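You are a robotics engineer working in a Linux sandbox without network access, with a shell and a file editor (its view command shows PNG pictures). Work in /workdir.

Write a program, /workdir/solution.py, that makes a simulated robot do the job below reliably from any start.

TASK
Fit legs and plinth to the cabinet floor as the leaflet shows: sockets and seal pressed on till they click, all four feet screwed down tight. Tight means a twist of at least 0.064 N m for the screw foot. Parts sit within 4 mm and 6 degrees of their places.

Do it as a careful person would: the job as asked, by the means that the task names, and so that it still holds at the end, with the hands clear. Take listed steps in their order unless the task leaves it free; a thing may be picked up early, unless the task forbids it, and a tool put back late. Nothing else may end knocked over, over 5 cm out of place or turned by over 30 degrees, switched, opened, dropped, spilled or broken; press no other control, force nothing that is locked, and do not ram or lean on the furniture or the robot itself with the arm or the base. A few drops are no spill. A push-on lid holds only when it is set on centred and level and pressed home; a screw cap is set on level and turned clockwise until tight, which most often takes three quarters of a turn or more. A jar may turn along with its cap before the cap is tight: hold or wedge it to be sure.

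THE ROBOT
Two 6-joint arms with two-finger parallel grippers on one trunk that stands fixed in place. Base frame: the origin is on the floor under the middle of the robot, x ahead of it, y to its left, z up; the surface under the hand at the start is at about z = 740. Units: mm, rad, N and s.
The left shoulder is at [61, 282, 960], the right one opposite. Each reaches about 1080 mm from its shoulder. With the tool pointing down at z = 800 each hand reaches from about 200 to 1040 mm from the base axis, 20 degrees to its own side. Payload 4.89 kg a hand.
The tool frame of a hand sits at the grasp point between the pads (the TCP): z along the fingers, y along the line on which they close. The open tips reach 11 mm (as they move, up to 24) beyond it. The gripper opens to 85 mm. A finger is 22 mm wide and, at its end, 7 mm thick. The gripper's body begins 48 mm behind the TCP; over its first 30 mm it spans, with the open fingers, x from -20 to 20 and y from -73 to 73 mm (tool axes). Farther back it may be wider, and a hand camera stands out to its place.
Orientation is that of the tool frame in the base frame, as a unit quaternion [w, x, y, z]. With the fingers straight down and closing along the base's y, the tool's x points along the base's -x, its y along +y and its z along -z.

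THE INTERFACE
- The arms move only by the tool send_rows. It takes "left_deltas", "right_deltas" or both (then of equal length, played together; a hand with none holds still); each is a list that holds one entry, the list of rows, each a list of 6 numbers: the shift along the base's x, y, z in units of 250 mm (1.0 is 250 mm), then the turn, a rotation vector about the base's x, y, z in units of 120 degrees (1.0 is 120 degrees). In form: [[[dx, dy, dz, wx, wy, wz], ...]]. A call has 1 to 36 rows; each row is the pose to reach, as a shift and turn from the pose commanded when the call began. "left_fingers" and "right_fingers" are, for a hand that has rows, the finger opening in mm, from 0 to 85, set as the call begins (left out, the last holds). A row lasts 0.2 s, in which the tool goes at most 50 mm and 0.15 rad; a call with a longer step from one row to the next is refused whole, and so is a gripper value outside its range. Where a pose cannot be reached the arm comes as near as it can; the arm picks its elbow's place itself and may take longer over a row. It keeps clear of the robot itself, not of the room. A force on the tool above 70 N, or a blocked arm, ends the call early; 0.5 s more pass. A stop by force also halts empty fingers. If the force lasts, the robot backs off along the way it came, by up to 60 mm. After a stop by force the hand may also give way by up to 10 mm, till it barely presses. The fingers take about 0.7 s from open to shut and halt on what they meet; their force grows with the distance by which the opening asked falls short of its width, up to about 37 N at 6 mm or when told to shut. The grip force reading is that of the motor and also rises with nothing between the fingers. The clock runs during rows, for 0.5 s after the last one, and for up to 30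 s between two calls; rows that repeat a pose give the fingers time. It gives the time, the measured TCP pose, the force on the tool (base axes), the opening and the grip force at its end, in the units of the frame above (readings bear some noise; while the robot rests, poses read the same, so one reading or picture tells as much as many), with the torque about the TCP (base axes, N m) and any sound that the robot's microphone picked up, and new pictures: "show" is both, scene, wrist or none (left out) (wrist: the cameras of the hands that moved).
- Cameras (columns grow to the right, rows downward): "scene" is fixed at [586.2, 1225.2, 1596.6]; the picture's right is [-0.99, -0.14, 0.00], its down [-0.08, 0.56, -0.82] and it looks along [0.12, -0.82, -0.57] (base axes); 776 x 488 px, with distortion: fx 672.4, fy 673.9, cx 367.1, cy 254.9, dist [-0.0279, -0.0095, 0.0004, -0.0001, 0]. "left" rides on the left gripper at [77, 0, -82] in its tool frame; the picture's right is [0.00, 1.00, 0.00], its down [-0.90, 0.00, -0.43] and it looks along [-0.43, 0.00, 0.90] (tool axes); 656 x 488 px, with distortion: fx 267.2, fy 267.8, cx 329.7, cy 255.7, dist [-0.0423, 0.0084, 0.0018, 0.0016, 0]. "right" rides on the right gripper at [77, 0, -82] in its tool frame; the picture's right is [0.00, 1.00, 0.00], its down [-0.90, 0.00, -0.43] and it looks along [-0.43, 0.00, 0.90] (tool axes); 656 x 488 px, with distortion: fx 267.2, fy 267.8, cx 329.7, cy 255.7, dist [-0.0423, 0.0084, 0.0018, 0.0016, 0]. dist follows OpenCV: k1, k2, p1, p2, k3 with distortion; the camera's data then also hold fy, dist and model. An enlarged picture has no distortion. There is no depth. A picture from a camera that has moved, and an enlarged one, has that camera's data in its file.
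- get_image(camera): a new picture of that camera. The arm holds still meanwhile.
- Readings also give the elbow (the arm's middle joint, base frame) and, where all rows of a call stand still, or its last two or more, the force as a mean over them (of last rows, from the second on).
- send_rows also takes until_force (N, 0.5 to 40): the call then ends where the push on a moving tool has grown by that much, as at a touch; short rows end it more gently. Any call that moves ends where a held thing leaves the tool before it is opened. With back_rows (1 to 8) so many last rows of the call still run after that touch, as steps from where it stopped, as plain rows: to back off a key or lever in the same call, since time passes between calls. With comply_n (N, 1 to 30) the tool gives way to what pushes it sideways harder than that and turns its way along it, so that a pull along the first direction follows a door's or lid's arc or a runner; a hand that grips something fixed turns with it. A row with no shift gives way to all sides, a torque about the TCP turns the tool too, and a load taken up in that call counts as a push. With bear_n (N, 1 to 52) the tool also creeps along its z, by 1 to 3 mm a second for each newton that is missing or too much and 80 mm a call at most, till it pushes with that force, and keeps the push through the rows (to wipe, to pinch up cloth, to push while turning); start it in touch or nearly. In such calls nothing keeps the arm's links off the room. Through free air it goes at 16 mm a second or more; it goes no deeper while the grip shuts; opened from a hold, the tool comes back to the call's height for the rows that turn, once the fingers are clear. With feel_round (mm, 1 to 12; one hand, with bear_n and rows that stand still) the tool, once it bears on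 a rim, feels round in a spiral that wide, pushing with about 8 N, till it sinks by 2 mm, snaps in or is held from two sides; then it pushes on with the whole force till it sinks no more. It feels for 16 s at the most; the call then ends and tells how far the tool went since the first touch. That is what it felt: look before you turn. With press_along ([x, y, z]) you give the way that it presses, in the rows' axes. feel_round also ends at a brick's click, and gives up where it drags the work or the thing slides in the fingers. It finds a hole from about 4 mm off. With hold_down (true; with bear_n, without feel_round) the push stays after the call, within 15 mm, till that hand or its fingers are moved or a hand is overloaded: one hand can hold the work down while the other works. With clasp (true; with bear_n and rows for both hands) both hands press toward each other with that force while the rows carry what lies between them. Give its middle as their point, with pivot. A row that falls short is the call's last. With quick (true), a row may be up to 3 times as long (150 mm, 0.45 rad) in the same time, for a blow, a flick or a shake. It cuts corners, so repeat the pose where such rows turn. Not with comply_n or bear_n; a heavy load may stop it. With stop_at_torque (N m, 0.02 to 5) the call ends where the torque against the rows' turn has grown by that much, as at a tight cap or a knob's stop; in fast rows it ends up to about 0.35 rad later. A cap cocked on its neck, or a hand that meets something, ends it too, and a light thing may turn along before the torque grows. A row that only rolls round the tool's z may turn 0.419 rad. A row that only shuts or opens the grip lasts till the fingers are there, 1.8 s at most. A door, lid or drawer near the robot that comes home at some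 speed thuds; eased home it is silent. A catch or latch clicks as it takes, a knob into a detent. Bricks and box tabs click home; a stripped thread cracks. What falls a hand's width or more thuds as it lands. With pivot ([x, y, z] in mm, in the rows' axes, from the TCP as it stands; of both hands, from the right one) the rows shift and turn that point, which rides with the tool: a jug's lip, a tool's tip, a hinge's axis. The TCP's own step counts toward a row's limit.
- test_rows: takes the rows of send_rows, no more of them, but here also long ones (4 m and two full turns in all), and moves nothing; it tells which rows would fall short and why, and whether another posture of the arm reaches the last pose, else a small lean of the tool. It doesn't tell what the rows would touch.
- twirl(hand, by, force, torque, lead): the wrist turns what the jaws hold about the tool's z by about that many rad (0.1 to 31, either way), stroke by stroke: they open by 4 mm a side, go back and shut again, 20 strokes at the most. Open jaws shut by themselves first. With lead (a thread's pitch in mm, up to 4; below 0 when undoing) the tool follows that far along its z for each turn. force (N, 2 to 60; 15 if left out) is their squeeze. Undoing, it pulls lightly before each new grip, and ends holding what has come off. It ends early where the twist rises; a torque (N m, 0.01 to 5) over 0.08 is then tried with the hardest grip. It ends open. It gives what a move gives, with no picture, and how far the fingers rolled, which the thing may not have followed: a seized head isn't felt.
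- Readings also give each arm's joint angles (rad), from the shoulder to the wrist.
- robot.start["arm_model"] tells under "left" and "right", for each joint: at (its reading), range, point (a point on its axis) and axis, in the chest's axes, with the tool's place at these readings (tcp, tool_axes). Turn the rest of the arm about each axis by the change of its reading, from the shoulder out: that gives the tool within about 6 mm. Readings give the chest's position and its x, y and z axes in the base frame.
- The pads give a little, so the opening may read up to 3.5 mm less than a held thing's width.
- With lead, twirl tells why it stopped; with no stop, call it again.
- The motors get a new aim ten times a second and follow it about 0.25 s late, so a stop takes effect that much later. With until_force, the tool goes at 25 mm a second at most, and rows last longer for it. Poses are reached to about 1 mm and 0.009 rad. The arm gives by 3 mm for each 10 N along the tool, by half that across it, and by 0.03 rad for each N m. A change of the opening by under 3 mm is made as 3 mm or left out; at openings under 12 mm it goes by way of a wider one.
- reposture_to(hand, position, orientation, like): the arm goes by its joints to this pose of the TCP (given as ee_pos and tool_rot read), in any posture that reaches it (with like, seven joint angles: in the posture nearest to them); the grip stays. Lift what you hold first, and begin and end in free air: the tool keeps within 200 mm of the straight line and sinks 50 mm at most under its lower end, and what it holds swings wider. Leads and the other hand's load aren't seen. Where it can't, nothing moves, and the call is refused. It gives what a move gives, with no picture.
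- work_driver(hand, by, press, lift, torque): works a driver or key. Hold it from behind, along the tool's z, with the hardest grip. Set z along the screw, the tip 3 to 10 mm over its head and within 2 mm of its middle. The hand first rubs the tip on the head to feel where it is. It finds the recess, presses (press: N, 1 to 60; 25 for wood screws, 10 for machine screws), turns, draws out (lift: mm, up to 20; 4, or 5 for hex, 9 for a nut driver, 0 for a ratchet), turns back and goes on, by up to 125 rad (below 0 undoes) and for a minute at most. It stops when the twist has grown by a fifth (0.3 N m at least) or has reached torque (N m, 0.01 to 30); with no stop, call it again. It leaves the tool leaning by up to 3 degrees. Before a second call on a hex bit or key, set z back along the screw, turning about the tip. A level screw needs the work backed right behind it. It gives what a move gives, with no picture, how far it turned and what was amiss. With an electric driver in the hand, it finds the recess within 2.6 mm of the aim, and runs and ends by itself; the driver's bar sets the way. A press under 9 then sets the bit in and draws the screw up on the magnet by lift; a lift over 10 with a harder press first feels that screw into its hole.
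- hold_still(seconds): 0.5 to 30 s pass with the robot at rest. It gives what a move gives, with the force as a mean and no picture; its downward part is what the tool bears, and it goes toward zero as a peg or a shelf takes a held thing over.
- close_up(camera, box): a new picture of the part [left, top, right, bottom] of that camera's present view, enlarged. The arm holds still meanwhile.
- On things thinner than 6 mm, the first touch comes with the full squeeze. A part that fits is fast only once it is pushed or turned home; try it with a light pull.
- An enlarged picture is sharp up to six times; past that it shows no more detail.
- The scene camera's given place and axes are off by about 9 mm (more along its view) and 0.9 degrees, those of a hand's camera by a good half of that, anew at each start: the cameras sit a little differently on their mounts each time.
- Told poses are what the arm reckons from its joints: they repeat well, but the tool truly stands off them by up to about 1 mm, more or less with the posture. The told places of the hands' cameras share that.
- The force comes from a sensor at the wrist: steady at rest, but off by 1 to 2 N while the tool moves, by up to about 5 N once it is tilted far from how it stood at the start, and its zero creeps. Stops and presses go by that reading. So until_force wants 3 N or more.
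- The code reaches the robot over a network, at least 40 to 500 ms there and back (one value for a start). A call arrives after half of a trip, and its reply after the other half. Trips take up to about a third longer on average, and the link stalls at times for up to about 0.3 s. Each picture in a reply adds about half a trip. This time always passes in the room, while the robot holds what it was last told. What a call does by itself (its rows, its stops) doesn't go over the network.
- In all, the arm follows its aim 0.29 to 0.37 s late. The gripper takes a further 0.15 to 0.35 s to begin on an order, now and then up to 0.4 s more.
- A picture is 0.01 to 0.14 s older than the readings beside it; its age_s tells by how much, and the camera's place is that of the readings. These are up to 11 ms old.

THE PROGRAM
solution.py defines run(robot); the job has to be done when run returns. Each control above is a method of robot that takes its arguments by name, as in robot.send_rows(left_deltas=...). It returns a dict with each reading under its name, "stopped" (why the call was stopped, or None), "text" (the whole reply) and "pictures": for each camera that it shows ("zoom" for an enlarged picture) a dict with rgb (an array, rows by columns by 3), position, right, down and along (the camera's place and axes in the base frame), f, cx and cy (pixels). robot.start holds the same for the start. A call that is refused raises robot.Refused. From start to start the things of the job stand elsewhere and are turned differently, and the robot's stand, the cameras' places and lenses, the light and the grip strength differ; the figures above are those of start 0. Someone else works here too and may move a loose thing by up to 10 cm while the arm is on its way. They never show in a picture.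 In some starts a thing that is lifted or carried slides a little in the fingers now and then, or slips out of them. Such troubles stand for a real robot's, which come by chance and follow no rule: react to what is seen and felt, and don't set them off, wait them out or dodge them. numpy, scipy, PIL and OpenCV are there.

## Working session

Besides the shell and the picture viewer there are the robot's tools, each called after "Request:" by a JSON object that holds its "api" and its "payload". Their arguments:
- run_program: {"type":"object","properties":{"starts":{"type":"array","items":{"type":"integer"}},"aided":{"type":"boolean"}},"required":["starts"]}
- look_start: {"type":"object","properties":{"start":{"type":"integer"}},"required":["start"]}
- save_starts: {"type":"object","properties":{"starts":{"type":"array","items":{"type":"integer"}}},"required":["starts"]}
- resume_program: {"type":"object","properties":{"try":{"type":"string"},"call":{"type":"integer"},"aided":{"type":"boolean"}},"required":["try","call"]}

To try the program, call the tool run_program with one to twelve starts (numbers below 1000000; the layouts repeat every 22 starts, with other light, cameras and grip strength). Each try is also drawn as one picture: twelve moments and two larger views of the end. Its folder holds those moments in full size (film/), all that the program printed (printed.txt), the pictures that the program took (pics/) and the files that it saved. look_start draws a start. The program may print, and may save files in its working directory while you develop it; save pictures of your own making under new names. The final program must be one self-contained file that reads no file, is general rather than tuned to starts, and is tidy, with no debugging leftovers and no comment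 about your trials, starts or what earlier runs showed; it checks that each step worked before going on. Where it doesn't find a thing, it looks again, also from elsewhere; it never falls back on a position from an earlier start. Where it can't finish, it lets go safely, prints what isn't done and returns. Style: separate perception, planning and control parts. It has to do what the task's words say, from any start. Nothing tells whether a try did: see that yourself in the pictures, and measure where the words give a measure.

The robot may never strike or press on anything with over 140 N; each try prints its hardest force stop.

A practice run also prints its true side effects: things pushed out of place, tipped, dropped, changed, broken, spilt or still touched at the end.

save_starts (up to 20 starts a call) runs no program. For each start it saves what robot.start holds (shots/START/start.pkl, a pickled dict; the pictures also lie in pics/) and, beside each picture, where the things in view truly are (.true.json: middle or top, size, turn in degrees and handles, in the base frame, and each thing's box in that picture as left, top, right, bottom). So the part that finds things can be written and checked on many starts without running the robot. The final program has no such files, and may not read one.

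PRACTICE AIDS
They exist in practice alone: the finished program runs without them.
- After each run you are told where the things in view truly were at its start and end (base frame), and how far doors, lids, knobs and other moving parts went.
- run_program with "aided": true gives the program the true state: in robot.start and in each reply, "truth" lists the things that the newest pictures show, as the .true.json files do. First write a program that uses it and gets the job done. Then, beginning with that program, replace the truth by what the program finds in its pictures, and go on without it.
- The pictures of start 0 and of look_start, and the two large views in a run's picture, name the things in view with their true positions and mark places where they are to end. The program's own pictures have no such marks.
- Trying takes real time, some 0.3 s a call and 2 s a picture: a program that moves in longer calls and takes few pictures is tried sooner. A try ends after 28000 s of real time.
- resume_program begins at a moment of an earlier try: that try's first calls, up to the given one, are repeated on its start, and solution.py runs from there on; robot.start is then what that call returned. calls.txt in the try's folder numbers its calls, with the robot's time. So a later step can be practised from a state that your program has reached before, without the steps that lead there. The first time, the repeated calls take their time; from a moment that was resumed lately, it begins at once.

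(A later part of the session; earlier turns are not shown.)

```bash
cd /workdir; cat > src/a_geometry.py <<'E'
"""Fit the legs and the plinth to a cabinet floor, in the order of the leaflet.

The file has five parts: geometry (shapes of the kit and of the robot), perception (finding
things in pictures), planning (grasps, regrasps and paths), control (moving the arms) and the
job itself. Lengths are in mm, and a pose is a 4 x 4 matrix.
"""
import functools
import heapq
import itertools
from dataclasses import dataclass

import cv2
import numpy as np
from scipy import ndimage, optimize
from scipy.spatial.transform import Rotation

# ======================================================================================
# Geometry
# ======================================================================================

inv = np.linalg.inv
norm = np.linalg.norm
UP = np.array([0.0, 0.0, 1.0])


def shift(x=0.0, y=0.0, z=0.0):
    pose = np.eye(4)
    pose[:3, 3] = x, y, z
    return pose


def spin(rotvec):
    pose = np.eye(4)
    pose[:3, :3] = Rotation.from_rotvec(rotvec).as_matrix()
    return pose


def turn(axis, degrees):
    return spin(np.radians(degrees) * np.eye(3)["xyz".index(axis)])


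def apply(pose, points):
    """Points (M, 3) carried by one pose, or by each of a stack of poses."""
    return points @ np.swapaxes(pose[..., :3, :3], -1, -2) + pose[..., None, :3, 3]


def nudge(pose, twist, about):
    """The pose shifted by twist[:3] and turned by twist[3:] about a point."""
    return shift(*(about + twist[:3])) @ spin(twist[3:]) @ shift(*-about) @ pose


def turn_between(a, b):
    """Rotation vector, in base axes, that takes the axes of pose a to those of pose b."""
    return Rotation.from_matrix(b[:3, :3] @ a[:3, :3].T).as_rotvec()


def blend(a, b, share):
    pose = spin(share * turn_between(a, b)) @ a
    pose[:3, 3] = a[:3, 3] + share * (b[:3, 3] - a[:3, 3])
    return pose


def heading(pose):
    return np.degrees(np.arctan2(pose[1, 0], pose[0, 0]))


def lean(pose):
    return np.degrees(np.arccos(np.clip(pose[..., 2, 2], -1, 1)))


def grid(*axes):
    return np.stack(np.meshgrid(*axes, indexing="ij"), -1).reshape(-1, len(axes))


def spaced(low, high, step):
    return np.linspace(low, high, int(np.ceil(abs(high - low) / step)) + 1)


def circle(radius, step):
    angles = spaced(0, 2 * np.pi, min(step / radius, 0.8))[:-1]
    return np.c_[np.cos(angles), np.sin(angles), np.zeros(len(angles))]


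class Solids:
    """A set of boxes and round rods, each with a frame of its own."""

    def __init__(self, frames=(), halves=(), rounds=()):
        self.frames = np.reshape(frames, (-1, 4, 4)).astype(float)
        self.halves = np.reshape(halves, (-1, 3)).astype(float)
        self.rounds = np.array(rounds, bool)

    def __add__(self, other):
        return Solids(np.concatenate([self.frames, other.frames]),
                      np.concatenate([self.halves, other.halves]),
                      np.concatenate([self.rounds, other.rounds]))

    def __iter__(self):
        return zip(self.frames, self.halves, self.rounds)

    def moved(self, pose):
        return Solids(pose @ self.frames, self.halves, self.rounds)

    def grown(self, by):
        return Solids(self.frames, self.halves + by, self.rounds)

    def local(self, points):
        return (points - self.frames[:, None, :3, 3]) @ self.frames[:, :3, :3]

    def distances(self, points):
        """Signed distance of each point (columns) from each solid (rows)."""
        p = np.abs(self.local(points))
        p[self.rounds, :, 0] = np.hypot(p[self.rounds, :, 0], p[self.rounds, :, 1])
        p[self.rounds, :, 1] = -1e6
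        p -= self.halves[:, None]
        return norm(np.maximum(p, 0), axis=2) + np.minimum(p.max(2), 0)

    def distance(self, points):
        return self.distances(points).min(0, initial=1e3)

    def near(self, point, reach):
        keep = self.distances(point[None])[:, 0] < reach
        return Solids(self.frames[keep], self.halves[keep], self.rounds[keep])

    def hide(self, points, eye):
        """Which of the points these solids hide from the eye."""
        start = self.local(points)
        way = self.local(eye[None]) - start
        way[np.abs(way) < 1e-9] = 1e-9
        a, b = (-self.halves[:, None] - start) / way, (self.halves[:, None] - start) / way
        enter, leave = np.minimum(a, b), np.maximum(a, b)
        s, w = start[self.rounds, :, :2], way[self.rounds, :, :2]
        square = (w * w).sum(2)
        middle = -(s * w).sum(2) / square
        chord = middle ** 2 - ((s * s).sum(2) - self.halves[self.rounds, :1] ** 2) / square
        chord = np.sign(chord) * np.sqrt(np.abs(chord))
        enter[self.rounds, :, :2] = (middle - chord)[..., None]
        leave[self.rounds, :, :2] = (middle + chord)[..., None]
        return (np.maximum(enter.max(2), 0) < np.minimum(leave.min(2), 1)).any(0)

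    def corners(self):
        """For each solid, points whose convex hull it is."""
        for frame, half, is_round in self:
            if is_round:
                ring = circle(1, 0.4)
                unit = np.r_[ring + UP, ring - UP]
            else:
                unit = grid((-1, 1), (-1, 1), (-1, 1))
            yield apply(frame, unit * half)

    def skin(self, step):
        """Points spread over the outer surface."""
        found = []
        for frame, half, is_round in self:
            if is_round:
                ring = circle(half[0], step) * half[0]
                points = np.concatenate([ring + UP * z for z in spaced(-half[2], half[2], step)]
                                        + [np.array([UP, -UP]) * half[2]])
            else:
                points = grid(*(spaced(-h, h, step) for h in half))
                points = points[(np.abs(points) > half - 1e-6).any(1)]
            found.append(apply(frame, points))
        points = np.concatenate(found)
        return points[self.distance(points) > -0.5]


def box(x0, x1, y0, y1, z0, z1):
    low, high = np.array([x0, y0, z0]), np.array([x1, y1, z1])
    return Solids(shift(*(low + high) / 2), np.abs(high - low) / 2, [False])


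def rod(radius, z0, z1, x=0.0, y=0.0):
    return Solids(shift(x, y, (z0 + z1) / 2), [radius, radius, (z1 - z0) / 2], [True])


def rod_between(a, b, radius):
    way = (b - a) / norm(b - a)
    frame = shift(*a)
    frame[:3, :3] = Rotation.align_vectors(way, UP)[0].as_matrix()
    return rod(radius, 0, norm(b - a)).moved(frame)


def joined(solids):
    return sum(solids, Solids())


def line_edge(a, b, step=3.0):
    """Edge samples are rows of a point and the direction of the edge there."""
    a, b = np.array(a, float), np.array(b, float)
    count = max(2, int(norm(b - a) / step))
    points = a + np.outer((np.arange(count) + 1) / (count + 1), b - a)
    return np.c_[points, np.tile((b - a) / norm(b - a), (count, 1))]


def round_edge(radius, z, x=0.0, y=0.0, step=3.0):
    ring = circle(radius, step)
    return np.c_[ring * radius + (x, y, z), np.cross(UP, ring)]


def square_edge(x0, x1, y0, y1, z, step=3.0):
    ends = [(x0, y0, z), (x1, y0, z), (x1, y1, z), (x0, y1, z)]
    return np.concatenate([line_edge(ends[i - 1], ends[i], step) for i in range(4)])


def box_edges(x0, x1, y0, y1, z0, z1, step=3.0):
    posts = [line_edge((x, y, z0), (x, y, z1), step) for x in (x0, x1) for y in (y0, y1)]
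    return np.concatenate(posts + [square_edge(x0, x1, y0, y1, z, step) for z in (z0, z1)])


class Shape:
    """What a kind of thing looks like and what room it takes, in its own frame."""

    def __init__(self, name, tone, solids, edges, barrels=(), folds=1, bore=None):
        self.name, self.tone, self.solids = name, tone, solids
        self.edges = np.concatenate(edges)
        self.barrels = barrels        # (x, y, radius, z0, z1) of round walls seen in outline
        self.folds = folds            # turns about z that look the same; 0 if it is round
        self.bore = bore or Solids()  # room inside the solids that is in fact empty
        corners = np.concatenate(list(solids.corners()))
        self.middle = (corners.min(0) + corners.max(0)) / 2
        self.radius = norm(corners - self.middle, axis=1).max()
        self.skin = solids.skin(max(7.0, self.radius / 12))

    def twins(self):
        """The turns of the frame that leave the thing as it is."""
        count = self.folds or 12
        return np.array([turn("z", 360 * i / count) for i in range(count)])

    def outline(self, eye):
        """All edge samples for an eye at this place, hidden ones included."""
        found = [self.edges]
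        for x, y, radius, z0, z1 in self.barrels:
            away = np.hypot(eye[0] - x, eye[1] - y)
            if away > 1.2 * radius:
                toward, spread = np.arctan2(eye[1] - y, eye[0] - x), np.arccos(radius / away)
                for angle in (toward - spread, toward + spread):
                    at = x + radius * np.cos(angle), y + radius * np.sin(angle)
                    found.append(line_edge((*at, z0), (*at, z1), 2.0))
        return np.concatenate(found)


# The origin of a part is on its axis at its lower face, and z points up as the part is fitted.
SOCKET = Shape(
    "leg socket", "grey",
    box(-33, 33, -25, 25, 0, 5) + rod(22, 5, 29) + rod(21, 29, 30)
    + rod(4.7, -10, 0, x=-20) + rod(4.7, -10, 0, x=20),
    [box_edges(-32.8, 32.8, -24.8, 24.8, 0.3, 4.7), round_edge(21, 30),
     square_edge(-11.25, 11.25, -11.25, 11.25, 30, 1.5)],
    barrels=[(0, 0, 22, 5, 29)], folds=2)
TUBE = Shape(
    "leg tube", "grey", box(-11, 11, -11, 11, 0, 24) + rod(16, 24, 98) + rod(14, 98, 100),
    [box_edges(-10.8, 10.8, -10.8, 10.8, 0.2, 24, 1.5), round_edge(16, 24), round_edge(14, 100)],
    barrels=[(0, 0, 16, 24, 78), (0, 0, 15.8, 78, 98)], folds=4)
CLIP = Shape(
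    "plinth clip", "red",
    rod(21, 0, 14) + box(20, 47, -6.5, 6.5, 0, 8) + rod(4, 8, 19, x=40) + rod(1.5, 19, 24, x=40),
    [round_edge(21, 0), round_edge(21, 14), round_edge(16.5, 14), round_edge(1.5, 24, x=40),
     box_edges(20, 46.8, -6.3, 6.3, 0.2, 7.8, 2.0)],
    barrels=[(0, 0, 21, 0, 14), (40, 0, 4, 8, 19)], bore=rod(16.5, -20, 34))
FOOT = Shape(
    "screw foot", "grey", rod(20, 0, 22) + rod(26.7, 22, 34),
    [round_edge(20, 0), round_edge(26.7, 22), round_edge(26.7, 34), round_edge(4, 34, step=1.5)],
    barrels=[(0, 0, 20, 0, 22), (0, 0, 26.7, 22, 34)], folds=0)
BOARD = Shape(
    "plinth board", "blue",
    box(-150, 150, -8, 8, 0, 115)
    + joined(box(x - 14, x + 14, 8, 36, 39, 45) + box(x - 14, x + 14, 8, 10, 45, 64)
             for x in (-100, 100)),
    [box_edges(-149.8, 149.8, -7.8, 7.8, 0.2, 114.8, 6.0)]
    + [box_edges(x - 14, x + 14, 8, 36, 39, 45) for x in (-100, 100)])
SEAL = Shape(
    "plinth seal", "white", box(-150, 150, -11.5, 11.5, 0, 14),
    [box_edges(-149.8, 149.8, -11.3, 11.3, 0.2, 13.8, 4.0)], folds=2)

# The floor's origin is the middle of its upper face, with x toward the yellow stripe.
LEGS = [(x, y) for x in (45, -85) for y in (-100, 100)]
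HOLES = np.array([(x, y + side, 0.0) for x, y in LEGS for side in (-20, 20)])
STRIPE = (103.5, 118.5)
FLOOR = Shape(
    "cabinet floor", "white", box(-130, 130, -150, 150, -18, 0),
    [square_edge(-130, 130, -150, 150, 0, 10.0)]
    + [line_edge((x, -150, 0), (x, 150, 0), 12.0) for x in STRIPE]
    + [round_edge(5, 0, x, y) for x, y, _ in HOLES])
LEAFLET = Shape(
    "leaflet", "white", box(0, 297, -210, 210, -3, 0).moved(turn("y", -60)),
    [np.c_[apply(turn("y", -60), e[:, :3]), apply(turn("y", -60), e[:, 3:])]
     for e in [square_edge(0, 297, -210, 210, 0, 10.0)]])

# What stands fixed around the floor, in the floor's frame.
BENCH_Z, TRAY_Z = -30.0, -18.0
BENCH = box(-205, 495, -600, 600, -90, BENCH_Z)
TRAY = box(-165, 165, -445, 445, BENCH_Z, TRAY_Z)
FIXTURES = (
    joined(box(x - 4, x + 4, y - 28, y + 28, TRAY_Z, -6)
           for x in (-141, -109, -56, -24) for y in (300, 400))
    + box(30, 150, 289, 421, TRAY_Z, 5)
    + joined(box(x * 100, x * 141, y * 151, y * 161, TRAY_Z, -7)
             + box(x * 131, x * 141, y * 118, y * 161, TRAY_Z, -7)
             for x in (-1, 1) for y in (-1, 1))
    + joined(box(x - 10, x + 10, y - 5, y + 5, TRAY_Z, 12)
             for x in (-125, 125) for y in (-432, -404)))

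# Where each part belongs, in the floor's frame.
SEATS = {
    SOCKET: [shift(x, y, 0) @ turn("z", 90) for x, y in LEGS],
    TUBE: [shift(x, y, 8) for x, y in LEGS],
    CLIP: [shift(x, y, 30) for x, y in LEGS[:2]],
    FOOT: [shift(x, y, 86) for x, y in LEGS],
    BOARD: [shift(111, 0, 0) @ turn("z", 90)],
    SEAL: [shift(111, 0, 104) @ turn("z", 90)],
}

FINGERS_DOWN = turn("y", 180)
WIDE_OPEN = 85.0


def finger_reach(gap):
    """How far the finger tips reach beyond the TCP; the linkage swings them out as they shut."""
    return 24 - 57.15 * (0.995 - np.sqrt(1 - (gap / 114.3 - 0.1) ** 2))


def slanted_link(y0, z0, y1, z1, half_width, half_thickness):
    length = np.hypot(y1 - y0, z1 - z0)
    link = box(-half_width, half_width, -half_thickness, half_thickness, -5, length + 5)
    return link.moved(shift(0, y0, z0) @ spin([np.arctan2(y0 - y1, z1 - z0), 0, 0]))


@functools.lru_cache(maxsize=None)
def finger_solids(gap):
    """Both fingers with their links, in the tool's frame."""
    tip, pad = finger_reach(gap), gap / 2
    elbow = np.interp(gap, (16, 50, 85), (58, 66, 64)), np.interp(gap, (16, 85), (-68, -86))
    finger = (box(-11, 11, pad, pad + 7, tip - 38, tip)
              + box(-11, 11, pad + 7, pad + 13, tip - 42, tip - 6)
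              + box(-14, 14, pad + 2, pad + 33, tip - 57, tip - 40)
              + slanted_link(13, -77, pad + 8, tip - 45, 20, 6)
              + slanted_link(*elbow, pad + 27, tip - 52, 12, 7))
    return finger + finger.moved(turn("z", 180))


PALM = box(-20, 20, -42, 42, -103, -62) + box(-20, 20, -20, 20, -62, -46)
HAND_BODY = (rod(39, -195, -103) + box(-56, -30, -16, 16, -120, -82)
             + box(-14, 14, -14, 14, -28, 0).moved(shift(77, 0, -82) @ turn("y", -25.5))
             + box(38, 75, -8, 8, -127, -100))


@functools.lru_cache(maxsize=None)
def hand_solids(gap):
    return finger_solids(gap) + PALM + HAND_BODY


@functools.lru_cache(maxsize=None)
def hand_skin(gap):
    """Points on the hand, close together at the finger tips."""
    fingers = finger_solids(gap)
    fine = fingers.skin(7.5)
    coarse = (fingers + PALM + HAND_BODY).skin(20.0)
    return np.r_[fine[fine[:, 2] > finger_reach(gap) - 24], coarse]


class Kinematics:
    """Closed-form kinematics of one arm, with the elbow up and the wrist as at the start."""

    FREE = [0, 1, 3, 4, 5, 6]

    def __init__(self, start, side):
        model = start["arm_model"][side]
        points = np.array(model["point"])[self.FREE]
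        axes = np.array(model["axis"])[self.FREE]
        self.sign = 1.0 if side == "left" else -1.0
        self.base = points[0] + start["chest position"]
        self.limits = np.array(model["range"])[self.FREE]
        across = axes[1] / norm(axes[1])
        steps = np.diff(points, axis=0)
        self.upper, self.fore, _, self.link = norm(np.cross(steps[1:], across), axis=1)
        self.offset = (points[4] - points[0]) @ across
        self.link = abs(steps[4] @ axes[4])
        self.tool = abs((np.array(model["tcp"]) - points[4]) @ axes[5])

    def solve(self, poses):
        """Joint angles for a stack of poses, and the room (mm) that is left to the arm's reach.

        The room is negative where a pose is out of reach or beyond a joint's range.
        """
        wrist = poses[..., :3, 3] - self.tool * poses[..., :3, 2] - self.base
        radius = np.maximum(np.hypot(wrist[..., 0], wrist[..., 1]), abs(self.offset) + 1)
        head = np.arctan2(wrist[..., 1], wrist[..., 0]) - np.arcsin(self.offset / radius)
        cos, sin = np.cos(head)[..., None], np.sin(head)[..., None]
        ahead = cos * poses[..., 0, :3] + sin * poses[..., 1, :3]
        aside = cos * poses[..., 1, :3] - sin * poses[..., 0, :3]
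        axes = np.stack([ahead, aside, poses[..., 2, :3]], -2)
        x, z = axes[..., 0], axes[..., 2]
        bend = np.arccos(np.clip(-self.sign * z[..., 1], -1, 1))
        pitch = np.arctan2(-z[..., 0], -z[..., 2])
        back = np.stack([-np.cos(pitch), 0 * pitch, np.sin(pitch)], -1)
        roll = np.arctan2((x * np.cross(z, back)).sum(-1), (x * back).sum(-1))
        out = np.sqrt(radius ** 2 - self.offset ** 2) + self.link * back[..., 0]
        high = wrist[..., 2] + self.link * back[..., 2]
        span = np.hypot(out, high)
        elbow = np.arccos(np.clip((span ** 2 - self.upper ** 2 - self.fore ** 2)
                                  / (2 * self.upper * self.fore), -1, 1))
        shoulder = np.arctan2(out, high) - np.arctan2(self.fore * np.sin(elbow),
                                                      self.upper + self.fore * np.cos(elbow))
        joints = np.stack([-self.sign * head, shoulder, elbow, shoulder + elbow - pitch, bend,
                           -self.sign * roll], -1)
        spare = np.minimum(joints - self.limits[:, 0], self.limits[:, 1] - joints)
        allowed = ((np.delete(spare, 2, -1).min(-1) > 0.1) & (np.sin(bend) > 0.3)
                   & (joints[..., 3] > 0.45) & (elbow < 2.5))
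        return joints, np.where(allowed, self.upper + self.fore - 0.3 - span, -1e3)

    def chain(self, joints):
        """The tool's pose, and the corners of the arm from the shoulder to the wrist."""
        q = joints
        frame = shift(*self.base) @ spin([0, 0, -self.sign * q[0]])
        frame = frame @ spin([0, q[1], 0])
        corners = [(frame @ (0, self.offset, 0, 1))[:3]]
        frame = frame @ shift(z=self.upper)
        corners += [(frame @ (0, self.offset, 0, 1))[:3], frame[:3, 3]]
        frame = frame @ spin([0, q[2], 0]) @ shift(z=self.fore)
        corners.append(frame[:3, 3])
        frame = frame @ shift(y=self.offset) @ spin([0, -q[3], 0])
        corners.append(frame[:3, 3])
        frame = frame @ shift(x=self.link) @ spin([self.sign * (q[4] - np.pi / 2), 0, 0])
        corners.append(frame[:3, 3])
        tool = frame @ FINGERS_DOWN @ spin([0, 0, -self.sign * q[5]]) @ shift(z=self.tool)
        corners.append((tool @ (0, 0, -195, 1))[:3])
        return tool, np.array(corners)

    def balls(self, joints):
        """Centres and radii of balls that hold the arm, the hand apart."""
        _, corners = self.chain(joints)
        centres, radii = [], []
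        for a, b, count, radius in zip(corners, corners[1:], (6, 3, 8, 3, 3, 2),
                                       (70, 70, 58, 56, 56, 56)):
            centres.append(np.linspace(a, b, count))
            radii += [radius] * count
        return np.concatenate(centres), np.array(radii, float)
E
python3 - <<'E'
import pickle,time
exec(open('src/a_geometry.py').read())
np.set_printoptions(precision=3,suppress=True,linewidth=150)
st=pickle.load(open('shots/1/start.pkl','rb'))
K={s:Kinematics(st,s) for s in ('left','right')}
for s,k in K.items():
    print(k.upper,k.fore,k.link,k.offset,k.tool,k.base)
    q=np.array(st[s+'_joint angles'])[k.FREE]; T,c=k.chain(q); print(T[:3,3],st[s+'_ee_pos'],k.solve(T)[0]-q)
T=K['left'].chain([0.286, 1.061,  0.675, 2.613, 1.794, 0.183])[0]; print(T[:3,3],T[:3,2], K['left'].solve(T))
T=K['right'].chain([-0.054, 0.85, 0.796, 1.347, 1.587, -0.051])[0]; print(T[:3,3],T[:3,2])
print(len(hand_skin(60)),[len(s.skin) for s in SEATS])
for ox,oy in ((0,0),(0,100),(0,200),(50,0),(50,150),(50,200)):
    out=[]
    for x,y in LEGS[:2]:
        out.append([round(float(max(k.solve(shift(795+ox+x,-30+oy+y,z)@FINGERS_DOWN)[1] for k in K.values()))) for z in (885,900,925)])
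    b=[]
    for s,k in K.items():
        for tl in (0,4):
            best=max((float(k.solve(shift(906+ox,-30+oy,900)@turn('y',-tl)@turn('x',a)@FINGERS_DOWN)[1]),a) for a in range(-50,51,5))
            b.append((s[0],tl,round(best[0]),best[1]))
    print(ox,oy,'feet',out,'board',b)
E
```

```text
424.96454018390347 392.01461675804484 100.04397 -134.0345128603221 242.05686000000003 [ 60.  420.1 960. ]
[ 641.133  401.768 1070.079] [641.4, 400.7, 1070.4] [ 0. -0.  0.  0.  0.  0.]
424.9806706307919 391.9816449335762 100.0003 134.0031612972467 242.11612000000002 [  60.  -419.9  960. ]
[ 572.004 -238.668 1027.268] [571.7, -238.8, 1027.1] [ 0.  0. -0. -0.  0.  0.]
[ 999.62    59.933 1028.885] [ 0.782  0.001 -0.624] (array([0.286, 1.061, 0.675, 2.613, 1.794, 0.183]), array(45.712))
[ 800.358 -329.648  950.229] [-0.295 -0.    -0.956]
510 [392, 308, 142, 166, 656, 202]
0 0 feet [[76, 73, 66], [54, 50, 44]] board [('l', 0, 35, -50), ('l', 4, 45, -50), ('r', 0, 51, 50), ('r', 4, 62, 50)]
0 100 feet [[37, 34, 27], [89, 86, 79]] board [('l', 0, 60, -50), ('l', 4, 71, -50), ('r', 0, 22, 50), ('r', 4, 31, 50)]
0 200 feet [[54, 50, 44], [114, 110, 103]] board [('l', 0, 71, -50), ('l', 4, 83, -50), ('r', 0, -19, 50), ('r', 4, -11, 50)]
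50 0 feet [[30, 26, 20], [8, 5, -1]] board [('l', 0, -13, -50), ('l', 4, -3, -50), ('r', 0, 2, 50), ('r', 4, 13, 50)]
50 150 feet [[-12, -15, -21], [55, 52, 45]] board [('l', 0, 17, -50), ('l', 4, 29, -50), ('r', 0, -44, 50), ('r', 4, -35, 50)]
50 200 feet [[8, 5, -1], [65, 62, 55]] board [('l', 0, 21, -50), ('l', 4, 33, -50), ('r', 0, -65, 50), ('r', 4, -57, 50)]
```

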